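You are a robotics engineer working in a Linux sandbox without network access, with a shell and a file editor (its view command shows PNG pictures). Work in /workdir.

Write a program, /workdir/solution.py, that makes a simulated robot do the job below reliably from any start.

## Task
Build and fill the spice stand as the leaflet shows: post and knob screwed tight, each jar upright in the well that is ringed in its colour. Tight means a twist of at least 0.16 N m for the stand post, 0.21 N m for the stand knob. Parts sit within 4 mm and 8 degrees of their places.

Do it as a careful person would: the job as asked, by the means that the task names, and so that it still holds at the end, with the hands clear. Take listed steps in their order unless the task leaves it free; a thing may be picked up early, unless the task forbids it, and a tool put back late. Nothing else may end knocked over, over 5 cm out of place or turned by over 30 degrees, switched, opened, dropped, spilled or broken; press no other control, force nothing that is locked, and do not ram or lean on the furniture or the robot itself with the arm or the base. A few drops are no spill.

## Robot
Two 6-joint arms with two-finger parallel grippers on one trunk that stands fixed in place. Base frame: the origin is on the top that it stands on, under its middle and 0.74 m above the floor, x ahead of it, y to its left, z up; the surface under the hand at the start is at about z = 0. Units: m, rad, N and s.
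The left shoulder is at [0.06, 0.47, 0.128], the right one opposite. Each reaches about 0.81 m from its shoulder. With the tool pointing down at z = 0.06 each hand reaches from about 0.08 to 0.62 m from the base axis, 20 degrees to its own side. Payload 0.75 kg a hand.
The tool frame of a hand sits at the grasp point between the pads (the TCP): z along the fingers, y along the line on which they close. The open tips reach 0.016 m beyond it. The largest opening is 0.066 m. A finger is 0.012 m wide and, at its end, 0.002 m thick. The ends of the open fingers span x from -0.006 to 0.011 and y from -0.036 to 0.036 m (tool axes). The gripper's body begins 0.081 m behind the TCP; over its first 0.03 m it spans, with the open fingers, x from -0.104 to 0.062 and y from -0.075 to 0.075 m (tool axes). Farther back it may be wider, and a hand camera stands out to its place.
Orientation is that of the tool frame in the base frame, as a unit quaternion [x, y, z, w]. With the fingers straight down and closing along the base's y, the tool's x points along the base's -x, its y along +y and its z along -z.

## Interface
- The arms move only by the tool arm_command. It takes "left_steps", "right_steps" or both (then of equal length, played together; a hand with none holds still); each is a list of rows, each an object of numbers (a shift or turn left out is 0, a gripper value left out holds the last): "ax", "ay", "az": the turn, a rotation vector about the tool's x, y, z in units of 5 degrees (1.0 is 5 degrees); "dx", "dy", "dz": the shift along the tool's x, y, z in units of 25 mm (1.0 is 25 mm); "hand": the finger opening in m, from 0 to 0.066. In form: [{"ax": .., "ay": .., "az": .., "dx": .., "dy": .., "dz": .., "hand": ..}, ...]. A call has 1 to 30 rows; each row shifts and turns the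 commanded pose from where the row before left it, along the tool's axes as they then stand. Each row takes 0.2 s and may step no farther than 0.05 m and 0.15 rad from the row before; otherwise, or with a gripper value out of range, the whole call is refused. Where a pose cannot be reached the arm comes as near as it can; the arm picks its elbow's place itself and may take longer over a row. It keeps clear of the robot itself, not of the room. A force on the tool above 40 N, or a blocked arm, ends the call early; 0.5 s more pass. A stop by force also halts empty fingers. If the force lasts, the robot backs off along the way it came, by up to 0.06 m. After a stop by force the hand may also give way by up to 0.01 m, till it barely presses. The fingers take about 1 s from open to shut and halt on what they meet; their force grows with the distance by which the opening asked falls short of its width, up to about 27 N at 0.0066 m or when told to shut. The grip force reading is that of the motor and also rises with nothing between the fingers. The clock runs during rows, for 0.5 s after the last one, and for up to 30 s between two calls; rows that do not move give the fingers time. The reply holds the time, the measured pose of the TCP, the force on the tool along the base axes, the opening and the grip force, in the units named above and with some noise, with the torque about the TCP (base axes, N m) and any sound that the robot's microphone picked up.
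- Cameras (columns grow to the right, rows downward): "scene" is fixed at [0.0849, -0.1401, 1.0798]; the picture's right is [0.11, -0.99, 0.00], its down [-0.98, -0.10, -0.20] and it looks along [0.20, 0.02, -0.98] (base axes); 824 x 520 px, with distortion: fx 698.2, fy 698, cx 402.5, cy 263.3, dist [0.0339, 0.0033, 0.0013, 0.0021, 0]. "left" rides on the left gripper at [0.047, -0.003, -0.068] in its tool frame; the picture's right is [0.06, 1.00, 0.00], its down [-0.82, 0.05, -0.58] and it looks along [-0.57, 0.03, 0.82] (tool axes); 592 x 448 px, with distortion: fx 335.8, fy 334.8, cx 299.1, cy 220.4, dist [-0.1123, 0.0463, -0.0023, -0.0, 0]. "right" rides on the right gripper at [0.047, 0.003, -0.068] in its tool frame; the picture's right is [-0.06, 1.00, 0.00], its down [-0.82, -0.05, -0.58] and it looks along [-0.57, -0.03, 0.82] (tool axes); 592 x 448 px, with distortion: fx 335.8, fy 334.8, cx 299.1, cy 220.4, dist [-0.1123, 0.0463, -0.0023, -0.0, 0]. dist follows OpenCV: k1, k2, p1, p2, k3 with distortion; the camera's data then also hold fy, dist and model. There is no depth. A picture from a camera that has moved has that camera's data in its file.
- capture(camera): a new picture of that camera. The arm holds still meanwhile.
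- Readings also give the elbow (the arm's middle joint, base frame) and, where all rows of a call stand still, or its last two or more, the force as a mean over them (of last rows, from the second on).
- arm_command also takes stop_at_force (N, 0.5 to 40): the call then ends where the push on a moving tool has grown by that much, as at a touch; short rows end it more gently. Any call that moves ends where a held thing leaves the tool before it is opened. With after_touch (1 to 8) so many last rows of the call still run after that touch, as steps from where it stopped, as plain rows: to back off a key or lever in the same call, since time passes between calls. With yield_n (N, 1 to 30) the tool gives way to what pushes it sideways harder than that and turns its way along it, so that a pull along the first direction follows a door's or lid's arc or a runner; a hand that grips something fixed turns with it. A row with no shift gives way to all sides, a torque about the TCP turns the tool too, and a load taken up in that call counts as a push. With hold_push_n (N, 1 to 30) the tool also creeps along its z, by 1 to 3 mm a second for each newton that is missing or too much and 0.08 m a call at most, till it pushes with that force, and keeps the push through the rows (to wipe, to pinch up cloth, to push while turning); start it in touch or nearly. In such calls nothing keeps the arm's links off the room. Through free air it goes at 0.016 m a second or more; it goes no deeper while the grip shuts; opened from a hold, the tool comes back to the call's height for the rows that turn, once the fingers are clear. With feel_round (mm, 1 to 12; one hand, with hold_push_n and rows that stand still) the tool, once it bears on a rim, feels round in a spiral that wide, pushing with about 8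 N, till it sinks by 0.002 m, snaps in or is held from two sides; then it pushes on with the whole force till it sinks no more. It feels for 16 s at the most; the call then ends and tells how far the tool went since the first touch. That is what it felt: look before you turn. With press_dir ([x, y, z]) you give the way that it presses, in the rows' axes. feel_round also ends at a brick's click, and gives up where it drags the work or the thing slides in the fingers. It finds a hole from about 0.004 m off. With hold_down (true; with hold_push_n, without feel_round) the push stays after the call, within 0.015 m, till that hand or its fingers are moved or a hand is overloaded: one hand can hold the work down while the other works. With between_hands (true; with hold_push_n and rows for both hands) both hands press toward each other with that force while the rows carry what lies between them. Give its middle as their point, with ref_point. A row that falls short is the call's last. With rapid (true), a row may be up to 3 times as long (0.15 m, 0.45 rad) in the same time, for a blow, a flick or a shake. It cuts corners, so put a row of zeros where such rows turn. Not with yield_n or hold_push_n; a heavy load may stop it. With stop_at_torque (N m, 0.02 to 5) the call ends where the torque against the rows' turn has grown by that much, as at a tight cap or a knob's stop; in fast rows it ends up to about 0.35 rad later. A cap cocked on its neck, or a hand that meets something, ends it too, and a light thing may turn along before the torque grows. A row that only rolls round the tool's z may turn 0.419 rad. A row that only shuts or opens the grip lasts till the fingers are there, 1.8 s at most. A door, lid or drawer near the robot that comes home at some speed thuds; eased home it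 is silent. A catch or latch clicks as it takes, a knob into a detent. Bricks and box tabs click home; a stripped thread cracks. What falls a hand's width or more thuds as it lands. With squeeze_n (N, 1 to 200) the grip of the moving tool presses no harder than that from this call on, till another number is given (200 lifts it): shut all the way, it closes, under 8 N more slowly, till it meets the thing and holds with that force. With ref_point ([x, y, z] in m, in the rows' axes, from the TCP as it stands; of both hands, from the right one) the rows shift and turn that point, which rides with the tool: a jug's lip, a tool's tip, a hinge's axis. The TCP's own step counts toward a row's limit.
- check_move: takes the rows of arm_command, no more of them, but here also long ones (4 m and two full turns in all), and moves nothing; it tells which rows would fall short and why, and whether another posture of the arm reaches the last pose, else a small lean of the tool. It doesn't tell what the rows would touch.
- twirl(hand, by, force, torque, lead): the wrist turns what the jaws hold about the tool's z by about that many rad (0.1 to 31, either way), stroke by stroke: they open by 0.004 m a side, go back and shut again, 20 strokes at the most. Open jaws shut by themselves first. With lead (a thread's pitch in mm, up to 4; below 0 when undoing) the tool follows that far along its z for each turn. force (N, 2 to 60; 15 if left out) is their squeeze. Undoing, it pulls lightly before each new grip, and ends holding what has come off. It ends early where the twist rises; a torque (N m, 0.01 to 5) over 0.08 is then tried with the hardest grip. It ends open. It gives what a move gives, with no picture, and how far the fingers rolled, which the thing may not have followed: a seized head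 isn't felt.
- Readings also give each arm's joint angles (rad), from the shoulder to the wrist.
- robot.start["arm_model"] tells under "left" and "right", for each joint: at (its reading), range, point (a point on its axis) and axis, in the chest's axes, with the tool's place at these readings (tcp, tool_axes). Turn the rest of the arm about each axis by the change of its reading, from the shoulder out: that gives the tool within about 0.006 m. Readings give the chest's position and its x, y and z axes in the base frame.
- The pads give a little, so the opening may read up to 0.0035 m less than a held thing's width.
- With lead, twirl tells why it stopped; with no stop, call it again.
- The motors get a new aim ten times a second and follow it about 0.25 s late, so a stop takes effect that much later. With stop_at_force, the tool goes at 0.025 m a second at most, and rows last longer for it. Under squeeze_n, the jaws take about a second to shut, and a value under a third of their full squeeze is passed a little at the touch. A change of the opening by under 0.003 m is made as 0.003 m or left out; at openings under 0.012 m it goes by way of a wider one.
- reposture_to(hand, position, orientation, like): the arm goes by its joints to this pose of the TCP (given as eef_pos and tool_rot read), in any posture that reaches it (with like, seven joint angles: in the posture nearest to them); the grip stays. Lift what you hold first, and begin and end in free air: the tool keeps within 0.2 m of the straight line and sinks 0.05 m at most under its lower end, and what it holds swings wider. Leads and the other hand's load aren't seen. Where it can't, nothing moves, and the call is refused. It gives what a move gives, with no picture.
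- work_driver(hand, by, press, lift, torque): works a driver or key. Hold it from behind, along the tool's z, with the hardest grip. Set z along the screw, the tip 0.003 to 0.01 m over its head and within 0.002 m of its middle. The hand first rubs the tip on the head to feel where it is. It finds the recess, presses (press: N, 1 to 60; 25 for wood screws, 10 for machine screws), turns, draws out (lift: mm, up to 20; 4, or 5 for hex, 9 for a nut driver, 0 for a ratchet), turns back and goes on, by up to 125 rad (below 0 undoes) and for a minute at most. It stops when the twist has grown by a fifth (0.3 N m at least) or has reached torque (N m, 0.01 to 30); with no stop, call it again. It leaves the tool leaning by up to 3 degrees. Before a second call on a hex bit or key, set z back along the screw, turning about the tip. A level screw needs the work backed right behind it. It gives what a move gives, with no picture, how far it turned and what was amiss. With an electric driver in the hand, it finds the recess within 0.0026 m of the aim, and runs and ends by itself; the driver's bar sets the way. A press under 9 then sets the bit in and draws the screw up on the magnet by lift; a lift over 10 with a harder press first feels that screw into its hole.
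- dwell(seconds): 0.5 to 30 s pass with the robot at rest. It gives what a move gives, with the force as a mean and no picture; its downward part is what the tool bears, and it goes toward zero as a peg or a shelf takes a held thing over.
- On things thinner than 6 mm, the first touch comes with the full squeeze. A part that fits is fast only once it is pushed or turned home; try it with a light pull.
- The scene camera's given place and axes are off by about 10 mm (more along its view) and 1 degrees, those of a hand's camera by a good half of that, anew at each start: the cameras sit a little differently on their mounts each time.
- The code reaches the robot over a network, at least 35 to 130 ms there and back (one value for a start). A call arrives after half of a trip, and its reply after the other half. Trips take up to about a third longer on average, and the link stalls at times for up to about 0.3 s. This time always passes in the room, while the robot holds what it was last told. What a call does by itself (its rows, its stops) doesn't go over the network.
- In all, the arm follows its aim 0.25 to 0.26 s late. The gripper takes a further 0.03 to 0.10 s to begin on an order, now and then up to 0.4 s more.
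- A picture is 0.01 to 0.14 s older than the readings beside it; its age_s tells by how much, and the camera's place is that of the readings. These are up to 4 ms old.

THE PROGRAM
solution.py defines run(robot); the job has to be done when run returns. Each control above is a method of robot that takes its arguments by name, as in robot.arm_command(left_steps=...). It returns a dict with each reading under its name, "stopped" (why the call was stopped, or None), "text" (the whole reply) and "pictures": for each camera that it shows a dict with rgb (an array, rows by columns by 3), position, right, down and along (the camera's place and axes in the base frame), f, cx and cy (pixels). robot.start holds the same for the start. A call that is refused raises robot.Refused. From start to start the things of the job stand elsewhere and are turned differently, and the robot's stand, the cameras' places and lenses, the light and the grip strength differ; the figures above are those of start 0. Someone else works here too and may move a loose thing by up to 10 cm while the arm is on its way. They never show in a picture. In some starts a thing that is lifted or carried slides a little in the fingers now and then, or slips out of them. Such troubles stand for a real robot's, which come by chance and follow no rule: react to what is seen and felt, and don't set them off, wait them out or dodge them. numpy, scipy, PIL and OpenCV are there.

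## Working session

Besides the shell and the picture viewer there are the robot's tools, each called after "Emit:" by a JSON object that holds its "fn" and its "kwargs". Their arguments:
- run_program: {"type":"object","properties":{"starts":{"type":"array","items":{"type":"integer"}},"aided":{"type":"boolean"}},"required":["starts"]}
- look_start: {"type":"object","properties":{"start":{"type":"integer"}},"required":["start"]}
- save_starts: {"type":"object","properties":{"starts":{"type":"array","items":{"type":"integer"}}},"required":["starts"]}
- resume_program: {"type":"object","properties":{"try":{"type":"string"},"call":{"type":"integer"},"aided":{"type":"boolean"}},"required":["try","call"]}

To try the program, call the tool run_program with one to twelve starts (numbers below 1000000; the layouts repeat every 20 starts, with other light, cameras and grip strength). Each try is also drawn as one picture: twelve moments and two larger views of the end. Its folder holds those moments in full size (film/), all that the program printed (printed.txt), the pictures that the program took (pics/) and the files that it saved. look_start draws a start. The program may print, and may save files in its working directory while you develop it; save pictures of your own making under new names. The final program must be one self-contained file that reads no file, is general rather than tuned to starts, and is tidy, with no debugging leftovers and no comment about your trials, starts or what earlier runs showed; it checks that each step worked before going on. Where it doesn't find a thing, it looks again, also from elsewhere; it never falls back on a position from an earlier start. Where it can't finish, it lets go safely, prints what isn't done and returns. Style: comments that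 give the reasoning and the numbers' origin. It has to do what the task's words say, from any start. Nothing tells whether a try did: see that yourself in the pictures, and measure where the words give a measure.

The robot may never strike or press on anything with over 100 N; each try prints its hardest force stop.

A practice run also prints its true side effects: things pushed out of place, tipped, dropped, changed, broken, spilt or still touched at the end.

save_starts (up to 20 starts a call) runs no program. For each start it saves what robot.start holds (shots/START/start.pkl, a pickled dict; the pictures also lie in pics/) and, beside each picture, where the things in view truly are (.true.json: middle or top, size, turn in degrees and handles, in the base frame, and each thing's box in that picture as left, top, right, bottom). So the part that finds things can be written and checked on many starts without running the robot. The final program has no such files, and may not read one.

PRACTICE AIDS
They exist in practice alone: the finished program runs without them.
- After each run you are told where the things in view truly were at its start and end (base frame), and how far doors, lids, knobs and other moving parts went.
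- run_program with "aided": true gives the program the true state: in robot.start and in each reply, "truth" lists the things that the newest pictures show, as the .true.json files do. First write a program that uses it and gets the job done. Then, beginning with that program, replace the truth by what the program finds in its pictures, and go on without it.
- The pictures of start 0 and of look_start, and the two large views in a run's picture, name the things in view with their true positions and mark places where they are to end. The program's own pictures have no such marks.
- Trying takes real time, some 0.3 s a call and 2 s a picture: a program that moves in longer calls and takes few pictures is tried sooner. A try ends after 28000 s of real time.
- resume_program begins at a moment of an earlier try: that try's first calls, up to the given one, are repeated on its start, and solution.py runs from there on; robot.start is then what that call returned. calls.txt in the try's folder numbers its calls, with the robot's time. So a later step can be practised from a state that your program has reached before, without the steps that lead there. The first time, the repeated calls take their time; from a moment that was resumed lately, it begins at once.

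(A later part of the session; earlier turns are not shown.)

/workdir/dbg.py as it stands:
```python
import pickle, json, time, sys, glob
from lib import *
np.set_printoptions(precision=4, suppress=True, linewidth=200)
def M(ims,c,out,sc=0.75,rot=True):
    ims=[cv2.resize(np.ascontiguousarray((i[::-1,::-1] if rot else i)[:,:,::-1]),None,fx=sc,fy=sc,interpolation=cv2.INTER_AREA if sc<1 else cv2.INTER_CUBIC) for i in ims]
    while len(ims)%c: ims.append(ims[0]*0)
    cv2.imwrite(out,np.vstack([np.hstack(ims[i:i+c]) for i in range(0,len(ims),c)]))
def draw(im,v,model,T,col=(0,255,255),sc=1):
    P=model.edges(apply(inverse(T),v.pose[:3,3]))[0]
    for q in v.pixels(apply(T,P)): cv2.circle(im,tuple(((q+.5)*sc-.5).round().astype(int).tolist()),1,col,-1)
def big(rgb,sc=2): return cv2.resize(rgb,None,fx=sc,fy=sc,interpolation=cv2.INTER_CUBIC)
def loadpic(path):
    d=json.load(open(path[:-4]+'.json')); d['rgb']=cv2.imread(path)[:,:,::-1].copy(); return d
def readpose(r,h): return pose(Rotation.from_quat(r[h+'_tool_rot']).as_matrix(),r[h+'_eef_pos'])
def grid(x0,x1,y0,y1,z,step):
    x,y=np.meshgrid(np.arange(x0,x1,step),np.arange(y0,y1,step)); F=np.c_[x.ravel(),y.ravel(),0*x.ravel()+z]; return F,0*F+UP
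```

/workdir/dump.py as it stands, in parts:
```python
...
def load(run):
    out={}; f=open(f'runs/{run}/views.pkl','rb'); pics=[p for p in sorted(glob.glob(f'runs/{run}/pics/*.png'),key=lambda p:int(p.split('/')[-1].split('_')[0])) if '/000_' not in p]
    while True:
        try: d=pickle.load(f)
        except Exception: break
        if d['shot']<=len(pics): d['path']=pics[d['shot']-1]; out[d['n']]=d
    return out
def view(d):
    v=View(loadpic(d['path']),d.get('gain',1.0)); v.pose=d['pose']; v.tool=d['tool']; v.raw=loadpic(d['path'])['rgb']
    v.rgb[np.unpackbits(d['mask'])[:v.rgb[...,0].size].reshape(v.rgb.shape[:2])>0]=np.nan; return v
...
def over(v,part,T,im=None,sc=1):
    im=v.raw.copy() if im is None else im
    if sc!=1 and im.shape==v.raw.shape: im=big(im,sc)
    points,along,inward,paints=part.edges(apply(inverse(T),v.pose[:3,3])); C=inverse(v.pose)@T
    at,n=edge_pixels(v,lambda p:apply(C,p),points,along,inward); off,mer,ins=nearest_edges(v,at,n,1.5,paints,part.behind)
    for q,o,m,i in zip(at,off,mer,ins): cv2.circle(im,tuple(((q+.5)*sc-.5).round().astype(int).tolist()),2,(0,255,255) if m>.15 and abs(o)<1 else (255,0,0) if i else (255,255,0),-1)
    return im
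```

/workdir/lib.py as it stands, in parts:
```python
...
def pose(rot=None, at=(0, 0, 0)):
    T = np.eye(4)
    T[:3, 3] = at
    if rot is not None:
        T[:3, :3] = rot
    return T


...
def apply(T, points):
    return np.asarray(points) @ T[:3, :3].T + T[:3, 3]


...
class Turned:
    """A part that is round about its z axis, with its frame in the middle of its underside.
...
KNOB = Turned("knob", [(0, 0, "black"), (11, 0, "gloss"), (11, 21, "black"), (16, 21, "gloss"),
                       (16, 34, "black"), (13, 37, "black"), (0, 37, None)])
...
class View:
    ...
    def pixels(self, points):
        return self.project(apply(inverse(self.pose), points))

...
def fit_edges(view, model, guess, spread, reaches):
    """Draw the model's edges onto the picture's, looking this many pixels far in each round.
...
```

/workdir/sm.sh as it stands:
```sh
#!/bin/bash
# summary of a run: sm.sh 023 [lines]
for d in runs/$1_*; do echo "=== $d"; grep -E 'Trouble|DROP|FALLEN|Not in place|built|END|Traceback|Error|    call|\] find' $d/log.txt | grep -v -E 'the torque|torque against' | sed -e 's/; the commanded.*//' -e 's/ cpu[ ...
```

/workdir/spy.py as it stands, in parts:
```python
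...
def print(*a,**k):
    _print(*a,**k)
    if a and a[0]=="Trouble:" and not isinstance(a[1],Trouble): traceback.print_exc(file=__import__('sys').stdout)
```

Emit:
{"fn": "run_program", "kwargs": {"starts": [128,129,130,131,132,133], "aided": true}}

```text
start 128: the program ran to its end; ended at 774 s after 427 calls; force stops 0; side effects: none; picture: runs/026_start128/film.png
truly, at the start (base frame, m): spice stand foot middle [0.332, -0.112, 0.022], turned -86.0 degrees; spice tier middle [0.339, -0.444, 0.014], turned -64.0 degrees; green oregano jar middle [0.315, 0.163, 0.042], turned -1.0 degrees; white sea salt jar middle [0.234, 0.228, 0.042], turned 6.0 degrees; red paprika jar middle [0.396, 0.098, 0.042], turned 13.0 degrees; blue thyme jar middle [0.302, 0.307, 0.042], turned 20.0 degrees; yellow mustard jar middle [0.383, 0.242, 0.042], turned -1.0 degrees; brown cumin jar middle [0.247, 0.085, 0.042], turned 6.0 degrees; orange cayenne jar middle [0.227, 0.3, 0.042], turned 13.0 degrees; purple sage jar middle [0.321, 0.092, 0.042], turned 20.0 degrees; black allspice jar middle [0.24, 0.157, 0.042], turned -1.0 degrees; teal parsley jar middle [0.377, 0.313, 0.042], turned 6.0 degrees; pink ginger jar middle [0.309, 0.235, 0.042], turned 13.0 degrees; stand post middle [0.393, -0.303, 0.074], turned -89.0 degrees; stand knob middle [0.283, -0.304, 0.023], turned -89.0 degrees; spice leaflet middle [0.602, -0.1, 0.133], turned -86.0 degrees
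truly, at the end (base frame, m): spice stand foot middle [0.332, -0.112, 0.022], turned -87.0 degrees; spice tier middle [0.333, -0.112, 0.143], turned -84.0 degrees; green oregano jar middle [0.315, 0.163, 0.042], turned -1.0 degrees; white sea salt jar middle [0.234, 0.228, 0.042], turned 6.0 degrees; red paprika jar middle [0.396, 0.098, 0.042], turned 13.0 degrees; blue thyme jar middle [0.302, 0.307, 0.042], turned 20.0 degrees; yellow mustard jar middle [0.383, 0.242, 0.042], turned -1.0 degrees; brown cumin jar middle [0.247, 0.085, 0.042], turned 6.0 degrees; orange cayenne jar middle [0.227, 0.3, 0.042], turned 13.0 degrees; purple sage jar middle [0.321, 0.092, 0.042], turned 20.0 degrees; black allspice jar middle [0.24, 0.157, 0.042], turned -1.0 degrees; teal parsley jar middle [0.377, 0.313, 0.042], turned 6.0 degrees; pink ginger jar middle [0.309, 0.235, 0.042], turned 13.0 degrees; stand post middle [0.332, -0.112, 0.098], turned -115.0 degrees; stand knob middle [0.244, -0.476, 0.019], turned 91.0 degrees; cream parts tray middle [0.339, -0.404, 0.01], turned -89.0 degrees

start 129: the program ran to its end; ended at 1085 s after 551 calls; force stops 0; side effects: none; picture: runs/026_start129/film.png
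truly, at the start (base frame, m): spice stand foot middle [0.332, -0.112, 0.022], turned -86.0 degrees; spice tier middle [0.339, -0.449, 0.014], turned -64.0 degrees; green oregano jar middle [0.332, 0.162, 0.042], turned 1.0 degrees; white sea salt jar middle [0.249, 0.225, 0.042], turned 8.0 degrees; red paprika jar middle [0.415, 0.099, 0.042], turned 15.0 degrees; blue thyme jar middle [0.315, 0.305, 0.042], turned 22.0 degrees; yellow mustard jar middle [0.398, 0.242, 0.042], turned 1.0 degrees; brown cumin jar middle [0.266, 0.082, 0.042], turned 8.0 degrees; orange cayenne jar middle [0.241, 0.296, 0.042], turned 15.0 degrees; purple sage jar middle [0.34, 0.09, 0.042], turned 22.0 degrees; black allspice jar middle [0.257, 0.153, 0.042], turned 1.0 degrees; teal parsley jar middle [0.39, 0.313, 0.042], turned 8.0 degrees; pink ginger jar middle [0.323, 0.233, 0.042], turned 15.0 degrees; stand post middle [0.392, -0.308, 0.074], turned -89.0 degrees; stand knob middle [0.282, -0.31, 0.023], turned -89.0 degrees; spice leaflet middle [0.596, -0.086, 0.133], turned -87.0 degrees
truly, at the end (base frame, m): spice stand foot middle [0.332, -0.112, 0.022], turned -87.0 degrees; spice tier middle [0.332, -0.111, 0.143], turned -85.0 degrees; green oregano jar middle [0.332, 0.162, 0.042], turned 1.0 degrees; white sea salt jar middle [0.249, 0.225, 0.042], turned 8.0 degrees; red paprika jar middle [0.415, 0.099, 0.042], turned 15.0 degrees; blue thyme jar middle [0.315, 0.305, 0.042], turned 22.0 degrees; yellow mustard jar middle [0.398, 0.242, 0.042], turned 1.0 degrees; brown cumin jar middle [0.266, 0.082, 0.042], turned 8.0 degrees; orange cayenne jar middle [0.241, 0.296, 0.042], turned 15.0 degrees; purple sage jar middle [0.34, 0.09, 0.042], turned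 22.0 degrees; black allspice jar middle [0.257, 0.153, 0.042], turned 1.0 degrees; teal parsley jar middle [0.39, 0.313, 0.042], turned 8.0 degrees; pink ginger jar middle [0.323, 0.233, 0.042], turned 15.0 degrees; stand post middle [0.332, -0.112, 0.098], turned -68.0 degrees; stand knob middle [0.165, -0.318, 0.019], turned -61.0 degrees; cream parts tray middle [0.339, -0.409, 0.01], turned -89.0 degrees

start 130: the program ran to its end; ended at 2235 s after 859 calls; force stops 0; side effects: none; picture: runs/026_start130/film.png
truly, at the start (base frame, m): spice stand foot middle [0.332, -0.112, 0.022], turned -86.0 degrees; spice tier middle [0.349, -0.449, 0.014], turned -65.0 degrees; green oregano jar middle [0.305, 0.168, 0.042], turned 3.0 degrees; white sea salt jar middle [0.22, 0.228, 0.042], turned 10.0 degrees; red paprika jar middle [0.39, 0.109, 0.042], turned 17.0 degrees; blue thyme jar middle [0.283, 0.311, 0.042], turned 24.0 degrees; yellow mustard jar middle [0.368, 0.251, 0.042], turned 3.0 degrees; brown cumin jar middle [0.242, 0.086, 0.042], turned 10.0 degrees; orange cayenne jar middle [0.209, 0.299, 0.042], turned 17.0 degrees; purple sage jar middle [0.316, 0.097, 0.042], turned 24.0 degrees; black allspice jar middle [0.231, 0.157, 0.042], turned 3.0 degrees; teal parsley jar middle [0.357, 0.322, 0.042], turned 10.0 degrees; pink ginger jar middle [0.294, 0.239, 0.042], turned 17.0 degrees; stand post middle [0.404, -0.309, 0.074], turned -90.0 degrees; stand knob middle [0.294, -0.309, 0.023], turned -90.0 degrees; pale blue jar tray middle [0.299, 0.204, 0.006], turned -81.0 degrees
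truly, at the end (base frame, m): spice stand foot middle [0.332, -0.112, 0.022], turned -86.0 degrees; spice tier middle [0.332, -0.111, 0.143], turned -84.0 degrees; green oregano jar middle [0.305, 0.168, 0.042], turned 3.0 degrees; white sea salt jar middle [0.22, 0.228, 0.042], turned 10.0 degrees; red paprika jar middle [0.39, 0.109, 0.042], turned 17.0 degrees; blue thyme jar middle [0.283, 0.311, 0.042], turned 24.0 degrees; yellow mustard jar middle [0.368, 0.251, 0.042], turned 3.0 degrees; brown cumin jar middle [0.242, 0.086, 0.042], turned 10.0 degrees; orange cayenne jar middle [0.209, 0.299, 0.042], turned 17.0 degrees; purple sage jar middle [0.316, 0.097, 0.042], turned 24.0 degrees; black allspice jar middle [0.231, 0.157, 0.042], turned 3.0 degrees; teal parsley jar middle [0.357, 0.322, 0.042], turned 10.0 degrees; pink ginger jar middle [0.294, 0.239, 0.042], turned 17.0 degrees; stand post middle [0.332, -0.112, 0.098], turned -71.0 degrees; stand knob middle [0.189, -0.229, 0.016], turned 44.0 degrees; cream parts tray middle [0.349, -0.409, 0.01], turned -90.0 degrees

start 131: the program ran to its end; ended at 1075 s after 583 calls; force stops 0; side effects: none; picture: runs/026_start131/film.png
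truly, at the start (base frame, m): spice stand foot middle [0.332, -0.112, 0.022], turned -86.0 degrees; spice tier middle [0.342, -0.441, 0.014], turned -59.0 degrees; green oregano jar middle [0.337, 0.128, 0.042], turned -6.0 degrees; white sea salt jar middle [0.262, 0.2, 0.042], turned 1.0 degrees; red paprika jar middle [0.412, 0.056, 0.042], turned 8.0 degrees; blue thyme jar middle [0.337, 0.272, 0.042], turned 15.0 degrees; yellow mustard jar middle [0.412, 0.2, 0.042], turned -6.0 degrees; brown cumin jar middle [0.262, 0.056, 0.042], turned 1.0 degrees; orange cayenne jar middle [0.262, 0.272, 0.042], turned 8.0 degrees; purple sage jar middle [0.337, 0.056, 0.042], turned 15.0 degrees; black allspice jar middle [0.262, 0.128, 0.042], turned -6.0 degrees; teal parsley jar middle [0.412, 0.272, 0.042], turned 1.0 degrees; pink ginger jar middle [0.337, 0.2, 0.042], turned 8.0 degrees; stand post middle [0.383, -0.297, 0.074], turned -84.0 degrees; stand knob middle [0.274, -0.308, 0.023], turned -84.0 degrees; pale blue jar tray middle [0.337, 0.164, 0.006], turned -90.0 degrees
truly, at the end (base frame, m): spice stand foot middle [0.329, -0.109, 0.022], turned -86.0 degrees; spice tier middle [0.328, -0.109, 0.143], turned -86.0 degrees; green oregano jar middle [0.337, 0.128, 0.042], turned -6.0 degrees; white sea salt jar middle [0.262, 0.2, 0.042], turned 1.0 degrees; red paprika jar middle [0.412, 0.056, 0.042], turned 8.0 degrees; blue thyme jar middle [0.337, 0.272, 0.042], turned 15.0 degrees; yellow mustard jar middle [0.412, 0.2, 0.042], turned -6.0 degrees; brown cumin jar middle [0.262, 0.056, 0.042], turned 1.0 degrees; orange cayenne jar middle [0.262, 0.272, 0.042], turned 8.0 degrees; purple sage jar middle [0.337, 0.056, 0.042], turned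 15.0 degrees; black allspice jar middle [0.262, 0.128, 0.042], turned -6.0 degrees; teal parsley jar middle [0.412, 0.272, 0.042], turned 1.0 degrees; pink ginger jar middle [0.337, 0.2, 0.042], turned 8.0 degrees; stand post middle [0.329, -0.109, 0.098], turned -69.0 degrees; stand knob middle [0.329, -0.109, 0.172], turned 87.0 degrees; cream parts tray middle [0.338, -0.402, 0.01], turned -84.0 degrees

start 132: the program ran to its end; ended at 752 s after 460 calls; force stops 0; side effects: none; picture: runs/026_start132/film.png
truly, at the start (base frame, m): spice stand foot middle [0.332, -0.112, 0.022], turned -86.0 degrees; spice tier middle [0.335, -0.437, 0.014], turned -67.0 degrees; green oregano jar middle [0.329, 0.149, 0.042], turned -1.0 degrees; white sea salt jar middle [0.248, 0.214, 0.042], turned 6.0 degrees; red paprika jar middle [0.41, 0.084, 0.042], turned 13.0 degrees; blue thyme jar middle [0.317, 0.292, 0.042], turned 20.0 degrees; yellow mustard jar middle [0.398, 0.227, 0.042], turned -1.0 degrees; brown cumin jar middle [0.261, 0.071, 0.042], turned 6.0 degrees; orange cayenne jar middle [0.242, 0.286, 0.042], turned 13.0 degrees; purple sage jar middle [0.336, 0.077, 0.042], turned 20.0 degrees; black allspice jar middle [0.255, 0.142, 0.042], turned -1.0 degrees; teal parsley jar middle [0.392, 0.299, 0.042], turned 6.0 degrees; pink ginger jar middle [0.323, 0.221, 0.042], turned 13.0 degrees; stand post middle [0.395, -0.299, 0.074], turned -92.0 degrees; stand knob middle [0.285, -0.295, 0.023], turned -92.0 degrees; pale blue jar tray middle [0.326, 0.185, 0.006], turned -85.0 degrees
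truly, at the end (base frame, m): spice stand foot middle [0.331, -0.112, 0.022], turned -86.0 degrees; spice tier middle [0.331, -0.112, 0.143], turned -85.0 degrees; green oregano jar middle [0.329, 0.149, 0.042], turned -1.0 degrees; white sea salt jar middle [0.248, 0.214, 0.042], turned 6.0 degrees; red paprika jar middle [0.41, 0.084, 0.042], turned 13.0 degrees; blue thyme jar middle [0.317, 0.292, 0.042], turned 20.0 degrees; yellow mustard jar middle [0.398, 0.227, 0.042], turned -1.0 degrees; brown cumin jar middle [0.261, 0.071, 0.042], turned 6.0 degrees; orange cayenne jar middle [0.242, 0.286, 0.042], turned 13.0 degrees; purple sage jar middle [0.336, 0.077, 0.042], turned 20.0 degrees; black allspice jar middle [0.255, 0.142, 0.042], turned -1.0 degrees; teal parsley jar middle [0.392, 0.299, 0.042], turned 6.0 degrees; pink ginger jar middle [0.323, 0.221, 0.042], turned 13.0 degrees; stand post middle [0.331, -0.112, 0.098], turned 145.0 degrees; stand knob middle [0.331, -0.112, 0.172], turned 30.0 degrees; cream parts tray middle [0.336, -0.397, 0.01], turned -92.0 degrees

start 133: the program ran to its end; ended at 1493 s after 711 calls; force stops 0; side effects: none; picture: runs/026_start133/film.png
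truly, at the start (base frame, m): spice stand foot middle [0.346, -0.062, 0.022], turned -88.0 degrees; spice tier middle [0.346, -0.396, 0.014], turned -64.0 degrees; green oregano jar middle [0.32, 0.218, 0.042], turned -8.0 degrees; white sea salt jar middle [0.247, 0.293, 0.042], turned -1.0 degrees; red paprika jar middle [0.393, 0.144, 0.042], turned 6.0 degrees; blue thyme jar middle [0.325, 0.362, 0.042], turned 13.0 degrees; yellow mustard jar middle [0.397, 0.288, 0.042], turned -8.0 degrees; brown cumin jar middle [0.243, 0.149, 0.042], turned -1.0 degrees; orange cayenne jar middle [0.25, 0.365, 0.042], turned 6.0 degrees; purple sage jar middle [0.318, 0.146, 0.042], turned 13.0 degrees; black allspice jar middle [0.245, 0.221, 0.042], turned -8.0 degrees; teal parsley jar middle [0.4, 0.36, 0.042], turned -1.0 degrees; pink ginger jar middle [0.322, 0.29, 0.042], turned 6.0 degrees; stand post middle [0.399, -0.255, 0.074], turned -89.0 degrees; stand knob middle [0.289, -0.256, 0.023], turned -89.0 degrees; pale blue jar tray middle [0.321, 0.254, 0.006], turned -92.0 degrees
truly, at the end (base frame, m): spice stand foot middle [0.346, -0.063, 0.022], turned -88.0 degrees; spice tier middle [0.346, -0.063, 0.143], turned -86.0 degrees; green oregano jar middle [0.32, 0.218, 0.042], turned -8.0 degrees; white sea salt jar middle [0.247, 0.293, 0.042], turned -1.0 degrees; red paprika jar middle [0.393, 0.144, 0.042], turned 6.0 degrees; blue thyme jar middle [0.325, 0.362, 0.042], turned 13.0 degrees; yellow mustard jar middle [0.397, 0.288, 0.042], turned -8.0 degrees; brown cumin jar middle [0.243, 0.149, 0.042], turned -1.0 degrees; orange cayenne jar middle [0.25, 0.365, 0.042], turned 6.0 degrees; purple sage jar middle [0.318, 0.146, 0.042],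 turned 13.0 degrees; black allspice jar middle [0.245, 0.221, 0.042], turned -8.0 degrees; teal parsley jar middle [0.4, 0.36, 0.042], turned -1.0 degrees; pink ginger jar middle [0.322, 0.29, 0.042], turned 6.0 degrees; stand post middle [0.346, -0.063, 0.098], turned -47.0 degrees; stand knob middle [0.214, -0.109, 0.015], turned -55.0 degrees; cream parts tray middle [0.345, -0.356, 0.01], turned -89.0 degrees
```

```bash
cd /workdir; ./sm.sh 026 26
```

```text
=== runs/026_start128
 1 DROP post [ 0.402 -0.276 0.059]
 1 Trouble: dropped on purpose
 1 [86 t166] find post
 1 FALLEN [('stand', [0.388, -0.254, 0.025], 83)]
 1 Trouble: the right arm found no clear way
 1 DROP tier [ 0.372 -0.418 0.1 ]
 1 Trouble: dropped on purpose
 1 [257 t417] find tier
 1 FALLEN []
 1 call 299 arm_command t481 ['heard: thud']
 1 DROP knob [ 0.312 -0.264 0.125]
 1 Trouble: dropped on purpose
 1 [305 t488] find knob
 1 FALLEN [('stand', [0.171, -0.149, 0.019], 180)]
 1 Trouble: not where expected: knob
 2 Trouble: the right hand has no room for the knob
 13 Trouble: there is no place to set the knob down
 1 Not in place: black jar, blue jar, brown jar, green jar, knob, orange jar, pink jar, purple jar, red jar, teal jar, white jar, yellow jar
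 1 END 427 774.2 112 67.267651045
=== runs/026_start129
 1 DROP post [ 0.382 -0.205 0.067]
 1 Trouble: dropped on purpose
 1 [86 t161] find post
 1 FALLEN [('stand', [0.447, -0.256, 0.026], 79)]
 1 Trouble: the right arm found no clear way
 1 call 247 arm_command t403 ['heard: thud']
 1 DROP tier [ 0.38 -0.395 0.122]
 1 Trouble: dropped on purpose
 1 [256 t419] find tier
 1 FALLEN []
 1 DROP knob [ 0.295 -0.293 0.073]
 1 Trouble: dropped on purpose
 1 [305 t493] find knob
 1 FALLEN [('stand', [0.286, -0.362, 0.023], 180)]
 1 Trouble: not where expected: knob
 1 Trouble: the fingers stand 30 mm apart: they don't hold the knob
 1 [341 t578] find knob
 1 FALLEN [('stand', [0.285, -0.361, 0.023], 180)]
 1 Trouble: not where expected: knob
 1 Trouble: the fingers stand 30 mm apart: they don't hold the knob
 1 [380 t674] find knob
 1 FALLEN [('stand', [0.283, -0.361, 0.023], 180)]
 1 Trouble: not where expected: knob
 1 Trouble: the fingers stand 27 mm apart: they don't hold the knob
 1 [418 t767] find knob
 1 FALLEN [('stand', [0.284, -0.36, 0.023], 180)]
=== runs/026_start130
 1 DROP post [ 0.399 -0.241 0.064]
 1 Trouble: dropped on purpose
 1 [90 t180] find post
 1 FALLEN []
 1 DROP tier [ 0.375 -0.389 0.116]
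 1 Trouble: dropped on purpose
 1 [230 t370] find tier
 1 FALLEN [('spice', [0.371, -0.387, 0.022], 5)]
 1 DROP knob [ 0.299 -0.314 0.101]
 1 Trouble: dropped on purpose
 1 [291 t458] find knob
 1 FALLEN [('stand', [0.357, -0.292, 0.023], 180)]
 4 Trouble: not where expected: knob
 1 Trouble: the knob doesn't lie between the fingers as expected
 2 Trouble: not where expected: knob
 1 [444 t829] find knob
 1 Trouble: the knob is not to be found
 1 [600 t1324] find knob
 1 Trouble: the knob is not to be found
 1 [730 t1797] find knob
 1 Trouble: the knob is not to be found
 1 Not in place: black jar, blue jar, brown jar, green jar, knob, orange jar, pink jar, purple jar, red jar, teal jar, white jar, yellow jar
 1 END 859 2234.6 290 667.717407494
=== runs/026_start131
 1 DROP post [ 0.367 -0.195 0.073]
 1 Trouble: dropped on purpose
 1 [89 t186] find post
 1 FALLEN [('stand', [0.381, -0.207, 0.039], 73)]
 2 Trouble: not where expected: post
 1 Trouble: the right hand has no room for the post
 1 Trouble: the right arm found no clear way
 1 Trouble: not where expected: post
 1 [194 t440] find post
 1 Trouble: the right arm found no clear way
 1 DROP tier [ 0.358 -0.418 0.096]
 1 Trouble: dropped on purpose
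 1 [352 t696] find tier
 1 FALLEN []
 1 DROP knob [ 0.248 -0.288 0.086]
 1 Trouble: dropped on purpose
 1 [401 t774] find knob
 1 FALLEN [('stand', [0.233, -0.332, 0.023], 180)]
 1 Not in place: black jar, blue jar, brown jar, green jar, orange jar, pink jar, purple jar, red jar, teal jar, white jar, yellow jar
 1 END 583 1074.8 152 93.057801727
=== runs/026_start132
 1 DROP post [ 0.391 -0.261 0.06 ]
 1 Trouble: dropped on purpose
 1 [92 t183] find post
 1 FALLEN [('stand', [0.403, -0.328, 0.022], 86)]
 1 Trouble: the right arm found no clear way
 1 DROP tier [ 0.349 -0.414 0.128]
 1 Trouble: dropped on purpose
 1 [245 t428] find tier
 1 FALLEN []
 1 DROP knob [ 0.323 -0.291 0.079]
 1 Trouble: dropped on purpose
 1 [304 t515] find knob
 1 FALLEN [('stand', [0.326, -0.31, 0.019], 77)]
 1 Not in place: black jar, blue jar, brown jar, green jar, orange jar, pink jar, purple jar, red jar, teal jar, white jar, yellow jar
 1 END 460 751.5 115 61.96785299
=== runs/026_start133
 1 Trouble: the views of the foot don't agree
 1 DROP post [ 0.408 -0.194 0.061]
 1 Trouble: dropped on purpose
 1 [148 t263] find post
 1 FALLEN [('stand', [0.421, -0.258, 0.022], 85)]
 1 Trouble: not where expected: post
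 1 Trouble: the right arm found no clear way
 1 [215 t448] find post
 1 Trouble: not where expected: post
 1 Trouble: the right arm found no clear way
 1 DROP tier [ 0.384 -0.367 0.093]
 1 Trouble: dropped on purpose
 1 [403 t737] find tier
 1 FALLEN []
 1 DROP knob [ 0.311 -0.225 0.083]
 1 Trouble: dropped on purpose
 1 [466 t822] find knob
 1 FALLEN [('stand', [0.366, -0.241, 0.023], 180)]
 1 Trouble: the fingers stand 30 mm apart: they don't hold the knob
 1 [493 t875] find knob
 1 FALLEN [('stand', [0.366, -0.243, 0.023], 180)]
 2 Trouble: the knob doesn't lie between the fingers as expected
 3 Trouble: not where expected: knob
 1 Trouble: the right hand has no room for the knob
 5 Trouble: not where expected: knob
 2 Trouble: the right hand has no room for the knob
```

```bash
cd /workdir; sed -n '/DROP knob/,$p' runs/026_start128/log.txt | grep -v -E 'jar' | cut -c1-120 | head -64; grep -n calib runs/026_start133/log.txt | cut -c1-200;  grep -B6 "don't agree" runs/026_start133/log.txt | cut -c1-150
```

```text
DROP knob [ 0.312 -0.264  0.125]
Trouble: dropped on purpose
[300 t482 cpu40] recover
[303 t486 cpu40] install knob
[303 t486 cpu40] inspect tier
      305 near tier shown 1.00 231 0.99 err [5 6 0] tilt 0.3/0 yaw -83.1/-84.0
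[305 t488 cpu40] find knob
      307 anywhere knob 190 0.83 err [5 2 2] tilt 179.6/180
[307 t490 cpu41] inspect knob 
      309 near knob shown 1.00 180 0.80 err [ 6  3 -1] tilt 179.8/180
FALLEN [('stand', [0.171, -0.149, 0.019], 180)]
[309 t494 cpu42] detour knob
[315 t512 cpu42] relay knob  
[315 t512 cpu42] relay knob  
[315 t512 cpu48] pick right knob tilt-130
      318 near knob shown 1.00 171 0.67 err [ 6  2 -1] tilt 179.7/180
      321 near knob shown 1.00 NONE
Trouble: not where expected: knob
[321 t528 cpu48] recover
[324 t533 cpu48] install knob
[324 t533 cpu48] inspect knob
      327 near knob shown 1.00 187 0.82 err [ 7  3 -1] tilt 179.3/180
[327 t537 cpu48] detour knob
[333 t554 cpu49] relay knob  
[333 t554 cpu49] relay knob  
[333 t554 cpu50] relay knob  
[333 t554 cpu57] pick right knob tilt-120
      338 near knob shown 1.00 169 0.65 err [ 6  2 -1] tilt 179.5/180
      342 near knob shown 1.00 142 0.67 err [ 6  1 -1] tilt 179.7/180
[344 t580 cpu58] put_aside right [ 0.22  -0.252  0.018]
Trouble: the right hand has no room for the knob
[344 t580 cpu58] recover
[347 t584 cpu58] free_hand right
[351 t598 cpu58] put_aside right [ 0.19  -0.148  0.018]
      354 held [-2.9  0.2  0.8] [ 0.876 -0.005  0.482] 145 0.77 gap 0.0195 err [ 6  2 -1] tilt 89.2/89
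Trouble: the right hand has no room for the knob
[354 t605 cpu59] recover
[357 t610 cpu59] free_hand right
Trouble: there is no place to set the knob down
[362 t624 cpu60] recover
[364 t626 cpu60] free_hand right
Trouble: there is no place to set the knob down
[367 t635 cpu60] recover
[369 t637 cpu60] free_hand right
Trouble: there is no place to set the knob down
[372 t646 cpu61] recover
[374 t648 cpu61] free_hand right
Trouble: there is no place to set the knob down
[377 t657 cpu62] recover
[379 t660 cpu62] free_hand right
Trouble: there is no place to set the knob down
[382 t668 cpu62] recover
[384 t671 cpu62] free_hand right
Trouble: there is no place to set the knob down
[387 t679 cpu63] recover
[389 t682 cpu63] free_hand right
Trouble: there is no place to set the knob down
[392 t690 cpu64] recover
[394 t693 cpu64] free_hand right
Trouble: there is no place to set the knob down
[397 t702 cpu64] recover
[399 t704 cpu64] free_hand right
Trouble: there is no place to set the knob down
[402 t713 cpu65] recover
1:[0 t0 cpu0] calibrate
3:   calib [9, 9] 5.2 err [7 5 0] tilt 0.0/0 yaw -86.0/-88.0 [array([-0.6,  1.1, -0.1,  4.2,  0.6, -1.8]), array([ 2.2,  0.6,  0. , -2.9, -5.1,  1.8])] 0.7
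6:[46 t75 cpu3] calibrate
8:   calib [9, 9] 4.4 err [7 6 0] tilt 0.0/0 yaw -86.0/-88.0 [array([-0.3,  0.6,  0. ,  4.2,  0.7, -1.6]), array([ 2.4,  1.2, -0.1, -3. , -5. ,  1.9])] 0.8
[0 t0 cpu0] calibrate
      5 anywhere foot 288 1.00 err [-19 -15 -15] tilt 6.4/0 yaw -86.0/-88.0
   calib [9, 9] 5.2 err [7 5 0] tilt 0.0/0 yaw -86.0/-88.0 [array([-0.6,  1.1, -0.1,  4.2,  0.6, -1.8]), array([ 2.2,  0.6,  0. , -2.9, -5.1,  1.8])] 
Trouble: the views of the foot don't agree
```

```bash
cd /workdir; sed -n '/DROP knob/,$p' runs/026_start129/log.txt | grep -v -E 'jar' | cut -c1-120 | head -44; echo; sed -n '/DROP knob/,$p' runs/026_start130/log.txt | grep -v -E 'jar' | cut -c1-120 | head -70
```

```text
DROP knob [ 0.295 -0.293  0.073]
Trouble: dropped on purpose
[300 t486 cpu36] recover
[303 t490 cpu36] install knob
[303 t490 cpu36] inspect tier
      305 near tier shown 0.95 224 0.99 err [2 5 1] tilt 0.1/0 yaw -83.5/-85.0
[305 t493 cpu36] find knob
      307 anywhere knob 179 0.79 err [ 7  5 -2] tilt 179.4/180
[307 t495 cpu38] inspect knob 
      309 near knob shown 1.00 177 0.79 err [ 8  6 -3] tilt 179.5/180
FALLEN [('stand', [0.286, -0.362, 0.023], 180)]
[309 t499 cpu38] detour knob
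[315 t514 cpu39] relay knob  
[315 t514 cpu39] relay knob  
[315 t514 cpu43] pick right knob tilt-120
      318 near knob shown 0.70 NONE
Trouble: not where expected: knob
[318 t526 cpu43] recover
[320 t529 cpu43] install knob
[320 t529 cpu43] inspect knob
      322 near knob shown 1.00 175 0.77 err [ 8  6 -2] tilt 179.5/180
[322 t533 cpu43] detour knob
[328 t549 cpu44] relay knob  
[328 t549 cpu44] relay knob  
[328 t549 cpu49] pick right knob tilt-130
      331 near knob shown 1.00 163 0.64 err [ 7  5 -1] tilt 179.7/180
      334 near knob shown 0.92 127 0.69 err [ 7  4 -1] tilt 179.8/180
Trouble: the fingers stand 30 mm apart: they don't hold the knob
[335 t567 cpu49] recover
[339 t572 cpu49] install knob
[339 t572 cpu49] inspect tier
      341 near tier shown 0.85 202 1.00 err [3 5 1] tilt 0.1/0 yaw -83.6/-85.0
[341 t578 cpu49] find knob
      343 anywhere knob 187 0.82 err [ 7  4 -2] tilt 179.9/180
[343 t582 cpu51] inspect knob 
      345 near knob shown 1.00 177 0.80 err [ 7  5 -2] tilt 179.7/180
FALLEN [('stand', [0.285, -0.361, 0.023], 180)]
[345 t585 cpu51] detour knob
[351 t600 cpu52] relay knob  
[351 t600 cpu52] relay knob  
[351 t600 cpu53] relay knob  
[351 t600 cpu61] pick right knob tilt-120
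      354 near knob shown 0.69 NONE
Trouble: not where expected: knob

DROP knob [ 0.299 -0.314  0.101]
Trouble: dropped on purpose
[286 t451 cpu31] recover
[289 t455 cpu31] install knob
[289 t455 cpu31] inspect tier
      291 near tier shown 0.91 215 0.99 err [2 1 1] tilt 0.2/0 yaw -83.7/-84.0
[291 t458 cpu31] find knob
      293 anywhere knob 174 0.77 err [ 4 -1 -2] tilt 179.8/180
[293 t460 cpu33] inspect knob 
      295 near knob shown 1.00 174 0.76 err [ 5  1 -2] tilt 179.7/180
      297 near knob shown 1.00 166 0.73 err [ 5  1 -1] tilt 179.8/180
FALLEN [('stand', [0.357, -0.292, 0.023], 180)]
[297 t467 cpu34] detour knob
[303 t484 cpu34] relay knob  
[303 t484 cpu34] relay knob  
[303 t484 cpu40] relay knob  
[303 t484 cpu50] pick right knob tilt-120
      306 near knob shown 0.68 NONE
Trouble: not where expected: knob
[306 t506 cpu50] recover
[308 t509 cpu50] install knob
[308 t509 cpu50] inspect knob
      310 near knob shown 1.00 170 0.75 err [ 5  1 -1] tilt 179.7/180
[310 t513 cpu50] detour knob
[316 t529 cpu50] relay knob  
[316 t529 cpu51] relay knob  
[316 t529 cpu57] pick right knob tilt-130
      319 near knob shown 0.83 NONE
Trouble: not where expected: knob
[319 t541 cpu57] recover
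[321 t543 cpu57] install knob
[321 t543 cpu57] inspect knob
      323 near knob shown 1.00 165 0.72 err [ 5  0 -2] tilt 179.8/180
[323 t547 cpu57] detour knob
[329 t563 cpu57] relay knob  
[329 t563 cpu58] relay knob  
[329 t563 cpu59] relay knob  
[329 t563 cpu68] pick right knob tilt-120
      332 near knob shown 0.68 NONE
Trouble: not where expected: knob
[332 t580 cpu68] recover
[334 t582 cpu68] install knob
[334 t582 cpu68] inspect knob
      336 near knob shown 1.00 170 0.75 err [ 5  1 -1] tilt 179.8/180
[336 t586 cpu68] detour knob
[342 t602 cpu69] relay knob  
[342 t602 cpu69] relay knob  
[342 t602 cpu70] relay knob  
[342 t602 cpu81] pick right knob tilt-130
      345 near knob shown 0.84 NONE
Trouble: not where expected: knob
[345 t621 cpu81] recover
[347 t623 cpu81] install knob
[347 t623 cpu81] inspect knob
      349 near knob shown 1.00 169 0.74 err [ 5  1 -1] tilt 179.7/180
[349 t627 cpu82] detour knob
[355 t643 cpu82] relay knob  
[355 t643 cpu82] relay knob  
[355 t643 cpu84] relay knob  
[355 t643 cpu89] pick right knob tilt-120
      359 near knob shown 0.82 128 0.60 err [ 4  0 -1] tilt 179.7/180
      362 near knob shown 0.67 103 0.77 err [ 3 -1 -1] tilt 179.8/180
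      367 near knob shown 0.77 115 0.78 err [4 0 0] tilt 179.5/180
Trouble: the knob doesn't lie between the fingers as expected
[367 t668 cpu90] recover
[370 t672 cpu90] install knob
[370 t672 cpu90] detour knob
[376 t691 cpu90] relay knob  
[376 t691 cpu91] relay knob  
[376 t691 cpu92] relay knob  
```

```bash
cd /workdir; cat > tmp/a.py <<'E'
import sys; sys.path.insert(0,'/workdir')
from dump import *
ims=[]
for run,n in (('026_start130',295),('026_start130',306),('026_start130',319),('026_start129',334),('026_start128',321),('026_start128',354)):
    D=load(run); d=D[n]; v=view(d)
    T=d['places'].get('knob'); 
    if T is None: T=d['tool']@d['in_hand']
    f=fit_edges(v,KNOB,T,[0.01,0.01,0.009,0.12,0.12,1e-6],(8,5,3,2,1.5)); print(f.hits,f.share)
    im=over(v,KNOB,f.pose,sc=3); c=(v.pixels(apply(f.pose,KNOB.middle))*3).astype(int)
    raw=big(np.clip(255*(v.raw/255.)**0.6,0,255).astype(np.uint8),3)
    r=230 if n!=295 else 120
    cr=lambda I: cv2.resize(cv2.getRectSubPix(I,(2*r,2*r),tuple(map(float,c))),(300,300),interpolation=cv2.INTER_AREA)
    ims.append(np.vstack([cr(raw),cr(im)]))
cv2.imwrite('v.png',np.hstack(ims)[...,::-1])
E
python3 tmp/a.py
```

```text
173 0.7587719298245614
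158 0.6124031007751938
166 0.664
142 0.696078431372549
118 0.5673076923076923
84 0.7924528301886793
```

View /workdir/v.png

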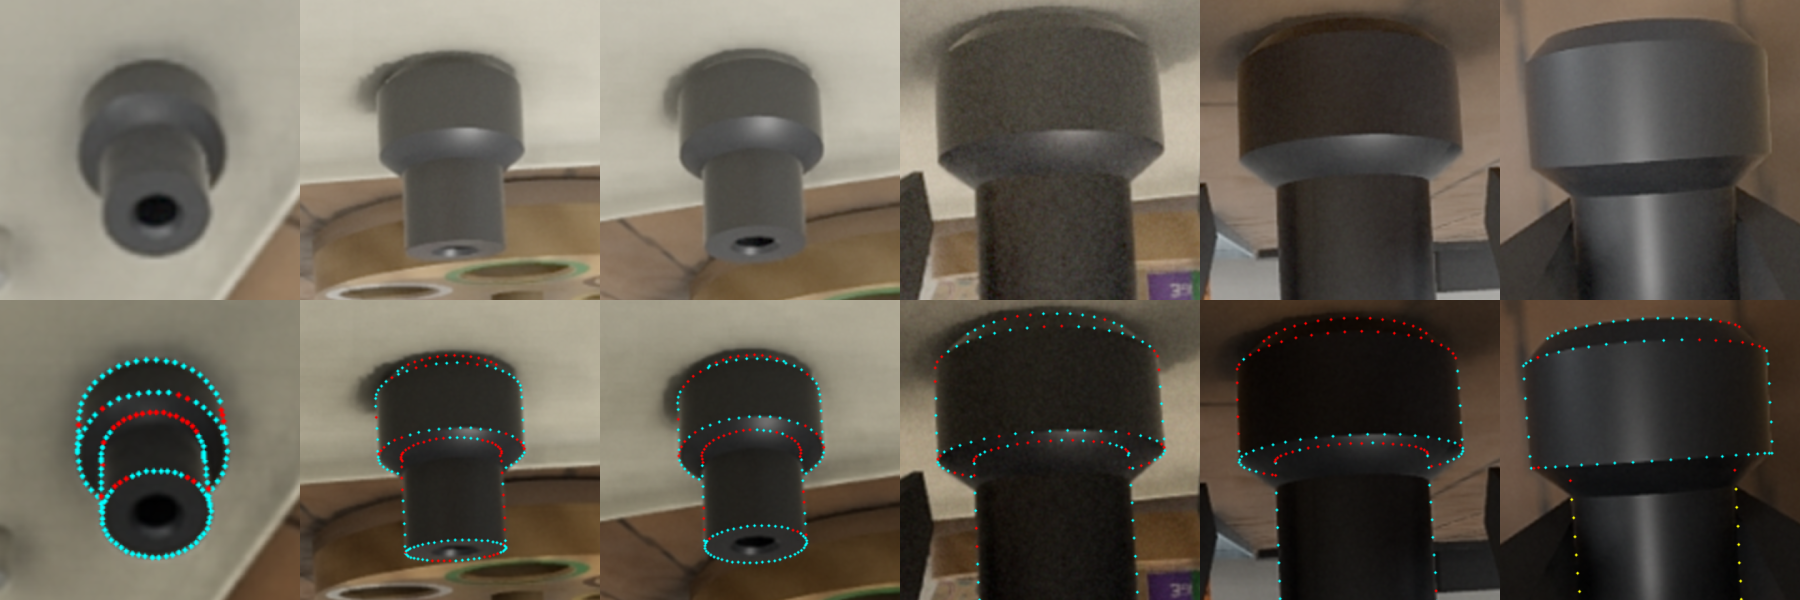

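```bash
cd /workdir; cat > tmp/a.py <<'E'
import sys; sys.path.insert(0,'/workdir')
from dump import *
V=[]
for run,ns in (('026_start130',(295,306,319,332,359,362)),('026_start129',(331,334,354)),('026_start128',(318,321,338,342)),('025_start123',(477,480,484,506,520)),('026_start131',range(400,480))):
    D=load(run)
    for n in ns:
        if n not in D: continue
        d=D[n]; v=view(d); T=d['places'].get('knob')
        if T is None: continue
        f=fit_edges(v,KNOB,T,[0.01,0.01,0.009,0.12,0.12,1e-6],(12,8,5,3,2,1.5))
        if f.share>0.5 and np.linalg.norm(f.pose[:3,3]-v.pose[:3,3])<0.2: V.append((v,f.pose))
print(len(V))
def rate(p,paint='gloss'):
    r0,z0,r1,z1,z2,r3,z3=p
    K=Turned('knob',[(0,0,'black'),(r0,0,'gloss'),(r0,z0,paint),(r1,z1,'gloss'),(r1,z2,'black'),(r3,z3,'black'),(0,z3,None)])
    F=[fit_edges(v,K,T,[0.01,0.01,0.009,0.12,0.12,1e-6],(6,3,2,1.5)) for v,T in V]
    return np.mean([f.share for f in F]),np.min([f.share for f in F]),np.mean([f.hits for f in F])
p=np.array([11,17,16,21,34,13,37.]); best=rate(p,'black'); print(rate([11,21,16,21,34,13,37],'black'),best,rate(p))
for it in range(2):
  for i in (1,3,4,5,6,0,2):
    for s in (0.5,-0.5):
        while True:
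            q=p.copy(); q[i]+=s*(0.5 if i in(0,2) else 1); r=rate(q,'black')
            if r[0]>best[0]+0.002: p,best=q,r
            else: break
  print(p,best)
E
python3 tmp/a.py; sed -n '/DROP post/,/SEATED post/p' runs/026_start128/log.txt | grep -v -E 'jar|roll' | cut -c1-120 | head -32
```

```text
24
(np.float64(0.7443703321452069), np.float64(0.5676691729323309), np.float64(139.625)) (np.float64(0.809117537313138), np.float64(0.588), np.float64(152.125)) (np.float64(0.7945261429481744), np.float64(0.5660377358490566), np.float64(109.5))
[11. 17. 16. 21. 34. 13. 37.] (np.float64(0.809117537313138), np.float64(0.588), np.float64(152.125))
[11. 17. 16. 21. 34. 13. 37.] (np.float64(0.809117537313138), np.float64(0.588), np.float64(152.125))
DROP post [ 0.402 -0.276  0.059]
Trouble: dropped on purpose
[79 t158 cpu24] recover
[82 t162 cpu24] install post
[82 t162 cpu24] inspect foot
      84 near foot shown 0.97 273 1.00 err [5 5 0] tilt 0.2/0 yaw -85.6/-86.0
      84 near knob shown 0.00 NONE
[84 t164 cpu24] inspect knob
      86 near knob shown 1.00 134 0.81 err [ 7  4 -1] tilt 0.2/0
      86 near tier shown 0.98 230 0.98 err [9 5 1] tilt 0.1/0 yaw -63.7/-64.0
[86 t166 cpu25] find post
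      88 anywhere post 151 0.87 err [4 4 8] tilt 78.2/83
[88 t168 cpu26] inspect post 
      90 near post shown 1.00 158 0.77 err [3 4 6] tilt 79.8/83
      90 near knob shown 0.47 63 0.97 err [ 7  4 -1] tilt 0.4/0
      90 near tier shown 0.35 82 0.99 err [9 6 1] tilt 0.1/0 yaw -63.6/-64.0
      92 near post shown 1.00 141 0.81 err [7 5 1] tilt 82.6/83
      92 near knob shown 1.00 144 0.82 err [ 7  5 -1] tilt 0.2/0
      92 near tier shown 0.00 NONE
FALLEN [('stand', [0.388, -0.254, 0.025], 83)]
[92 t175 cpu27] detour post
[98 t191 cpu27] relay post  
[98 t191 cpu28] pick right post tilt50
      101 near post shown 1.00 143 0.71 err [6 5 0] tilt 83.4/83
      101 near knob shown 0.83 117 0.82 err [ 6  4 -1] tilt 0.3/0
      101 near tier shown 0.03 NONE
      104 near post shown 0.73 92 0.85 err [6 6 2] tilt 82.3/83
[106 t204 cpu28] put_aside right [0.24  0.    0.002]
      109 held [45.1  0.2 36.6] [-0.769 -0.004 -0.639] 78 0.81 gap 0.0248 err [5 0 1] tilt 2.1/1
      114 near post shown 0.69 87 0.78 err [ 4 -1 -3] tilt 4.6/4
[114 t214 cpu29] install post
[114 t214 cpu29] pick right post tilt-0
```

```bash
cd /workdir; sed -n '/DROP post/,/SEATED post/p' runs/026_start128/log.txt | grep -v -E 'jar|roll' | cut -c1-120 | sed -n 33,52p;  for s in 131 133; do echo; sed -n '/DROP post/,/tighten/p' runs/026_start$s/log.txt | grep -E 'post|Trouble|FALL' | cut -c1-100 | sed -n '5,75p' | grep -v -E 'install|inspect|relay|detour'; done
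```

```text
Trouble: the right arm found no clear way
[115 t216 cpu32] recover
[118 t224 cpu32] install post
[118 t224 cpu32] pick right post tilt-0
      122 near post shown 1.00 102 0.83 err [ 4  3 -2] tilt 0.7/0
      125 near post shown 1.00 140 0.80 err [ 4  3 -1] tilt 0.7/0
      127 near post shown 1.00 142 0.81 err [ 4  3 -1] tilt 0.8/0
[129 t241 cpu33] lower right right 
      131 held [  0.7  -0.7 105.5] [-0.01   0.005 -1.   ] 108 0.72 gap 0.0389 err [5 5 0] tilt 0.5/0
      131 near foot shown 0.64 182 0.99 err [5 5 0] tilt 0.1/0 yaw -85.6/-86.0
    131 sight off [-0.9 -0.3 46.8] 0.4 deg F [5.2, 7.1, 1.9]
      138 held [  0.6  -1.1 105.6] [-0.01   0.009 -1.   ] 108 0.72 gap 0.0388 err [5 5 0] tilt 0.1/1
      138 near foot shown 0.61 176 0.99 err [5 5 0] tilt 0.1/0 yaw -85.6/-86.0
    138 sight off [ 1.3  0.3 21.6] 0.1 deg F [0.0, 1.7, 2.0]
      140 held [ -1.1  -1.6 106.1] [ 0.002  0.013 -1.   ] 106 0.71 gap 0.0388 err [ 6  5 -1] tilt 0.7/1
      140 near foot shown 0.62 176 0.99 err [5 5 0] tilt 0.1/0 yaw -85.6/-86.0
    140 sight off [ 2.4  1.  19.8] 0.7 deg F [0.0, 1.2, 1.7]
      143 held [  0.6  -1.2 105.6] [-0.011  0.01  -1.   ] 108 0.72 gap 0.0388 err [5 5 0] tilt 0.6/1
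      143 near foot shown 0.61 176 0.99 err [5 5 0] tilt 0.1/0 yaw -85.6/-86.0
    143 sight off [-0.5 -0.8 21.2] 0.6 deg F [0.8, 0.9, 1.8]

      91 anywhere post NONE
      93 anywhere post 114 0.66 err [ 16 -29  -2] tilt 113.7/73
      95 near post shown 0.87 102 0.70 err [ 12 -33  -1] tilt 108.2/73
      97 near post shown 1.00 122 0.70 err [ 15 -30  -5] tilt 112.2/73
      100 near post shown 1.00 NONE
      102 near post shown 1.00 NONE
      102 anywhere post 117 0.79 err [-10   6  19] tilt 61.6/73
      105 near post shown 1.00 156 0.80 err [-5 -4  6] tilt 67.4/73
      107 near post shown 1.00 142 0.82 err [-4 -4  9] tilt 63.5/73
FALLEN [('stand', [0.381, -0.207, 0.039], 73)]
[113 t269 cpu57] pick right post tilt20
      116 near post shown 1.00 NONE
Trouble: not where expected: post
      121 near post shown 0.93 123 0.67 err [-6 -6  8] tilt 67.0/73
[127 t301 cpu59] pick right post tilt30
      130 near post shown 0.91 NONE
Trouble: not where expected: post
      134 near post shown 0.90 118 0.66 err [-8 -8 11] tilt 68.3/73
[140 t330 cpu60] pick right post tilt40
      143 near post shown 0.85 79 0.71 err [ 12 -22  -3] tilt 108.6/73
Trouble: the right hand has no room for the post
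[151 t358 cpu62] pick right post tilt-60
      154 near post shown 0.66 99 0.77 err [ 4 -9  2] tilt 72.4/73
      158 near post shown 0.71 87 0.97 err [-5  2  3] tilt 72.3/73
      165 near post shown 0.68 93 0.74 err [-4  1  2] tilt 72.1/73
      175 near post shown 0.89 122 0.77 err [-3 -3 -1] tilt 6.3/4
[175 t403 cpu63] pick right post tilt-0
Trouble: the right arm found no clear way
[179 t413 cpu66] pick right post tilt-0
      183 near post shown 1.00 NONE
Trouble: not where expected: post
      187 near post shown 1.00 NONE
      189 near post shown 1.00 NONE
      192 near post shown 1.00 NONE
      194 near post shown 1.00 NONE
[194 t440 cpu67] find post
      197 anywhere post 145 0.83 err [-2 -1  3] tilt 89.9/85
      199 near post shown 1.00 148 0.85 err [-3 -4  6] tilt 89.7/85
      201 near post shown 1.00 111 0.64 err [-2 -1  1] tilt 86.7/85
[207 t479 cpu71] pick right post tilt70
      210 near post shown 0.76 104 0.81 err [-2 -1  5] tilt 84.4/85
      213 near post shown 0.79 95 0.73 err [-3 -3  3] tilt 84.8/85
      220 near post shown 0.79 100 0.78 err [-3 -3  3] tilt 84.9/85
      230 near post shown 0.56 62 0.67 err [-1 -1 -1] tilt 1.8/1
[230 t513 cpu72] pick right post tilt-0
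Trouble: the right arm found no clear way
[234 t523 cpu75] pick right post tilt-0

      150 anywhere post NONE
      152 anywhere post 181 0.89 err [13  8 -1] tilt 84.6/85
      154 near post shown 0.98 144 0.84 err [9 6 3] tilt 80.6/85
      156 near post shown 1.00 148 0.85 err [13  7 -1] tilt 84.8/85
      157 anywhere post 182 0.89 err [13  8 -1] tilt 84.5/85
      159 near post shown 0.99 143 0.84 err [9 9 4] tilt 80.7/85
      161 near post shown 1.00 149 0.86 err [13  5  2] tilt 84.2/85
      164 anywhere post NONE
      166 anywhere post NONE
      169 anywhere post 119 0.68 err [ 25 -26   1] tilt 101.4/85
      171 near post shown 0.87 118 0.77 err [ 24 -29  -2] tilt 99.1/85
      173 near post shown 1.00 116 0.67 err [ 23 -27   1] tilt 100.7/85
FALLEN [('stand', [0.421, -0.258, 0.022], 85)]
[179 t384 cpu89] pick right post tilt70
      182 near post shown 0.84 94 0.62 err [ 27 -28  -1] tilt 96.1/85
      185 near post shown 0.86 101 0.68 err [ 26 -28  -7] tilt 96.4/85
      188 near post shown 0.86 101 0.70 err [ 26 -27  -6] tilt 95.6/85
      200 near post shown 0.75 NONE
Trouble: not where expected: post
Trouble: the right arm found no clear way
      208 near post shown 1.00 NONE
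      210 near post shown 1.00 NONE
      213 near post shown 1.00 NONE
      215 near post shown 1.00 NONE
[215 t448 cpu94] find post
      218 anywhere post 155 0.76 err [6 5 7] tilt 81.5/85
      220 near post shown 0.98 140 0.82 err [ 7 -2 10] tilt 77.8/85
      222 near post shown 1.00 120 0.69 err [15 -6 13] tilt 81.2/85
[228 t482 cpu99] pick right post tilt-60
      231 near post shown 0.96 109 0.93 err [6 7 6] tilt 82.7/85
      234 near post shown 0.97 NONE
Trouble: not where expected: post
      239 near post shown 1.00 144 0.83 err [ 6 -2 10] tilt 77.8/85
[245 t519 cpu100] pick right post tilt60
      248 near post shown 0.86 90 0.62 err [12  0  7] tilt 84.8/85
      251 near post shown 0.90 111 0.66 err [10  1  5] tilt 84.4/85
      255 near post shown 0.90 110 0.72 err [10  2  4] tilt 84.3/85
      267 near post shown 0.74 92 0.75 err [ 3 -1  0] tilt 1.3/0
[267 t549 cpu101] pick right post tilt-0
Trouble: the right arm found no clear way
[271 t557 cpu103] pick right post tilt-0
      275 near post shown 1.00 127 0.84 err [5 2 1] tilt 0.3/0
      278 near post shown 1.00 124 0.73 err [3 3 1] tilt 0.3/0
      281 near post shown 1.00 124 0.73 err [3 3 1] tilt 0.3/0
[303 t596 cpu105] tighten right post tilt-0
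```

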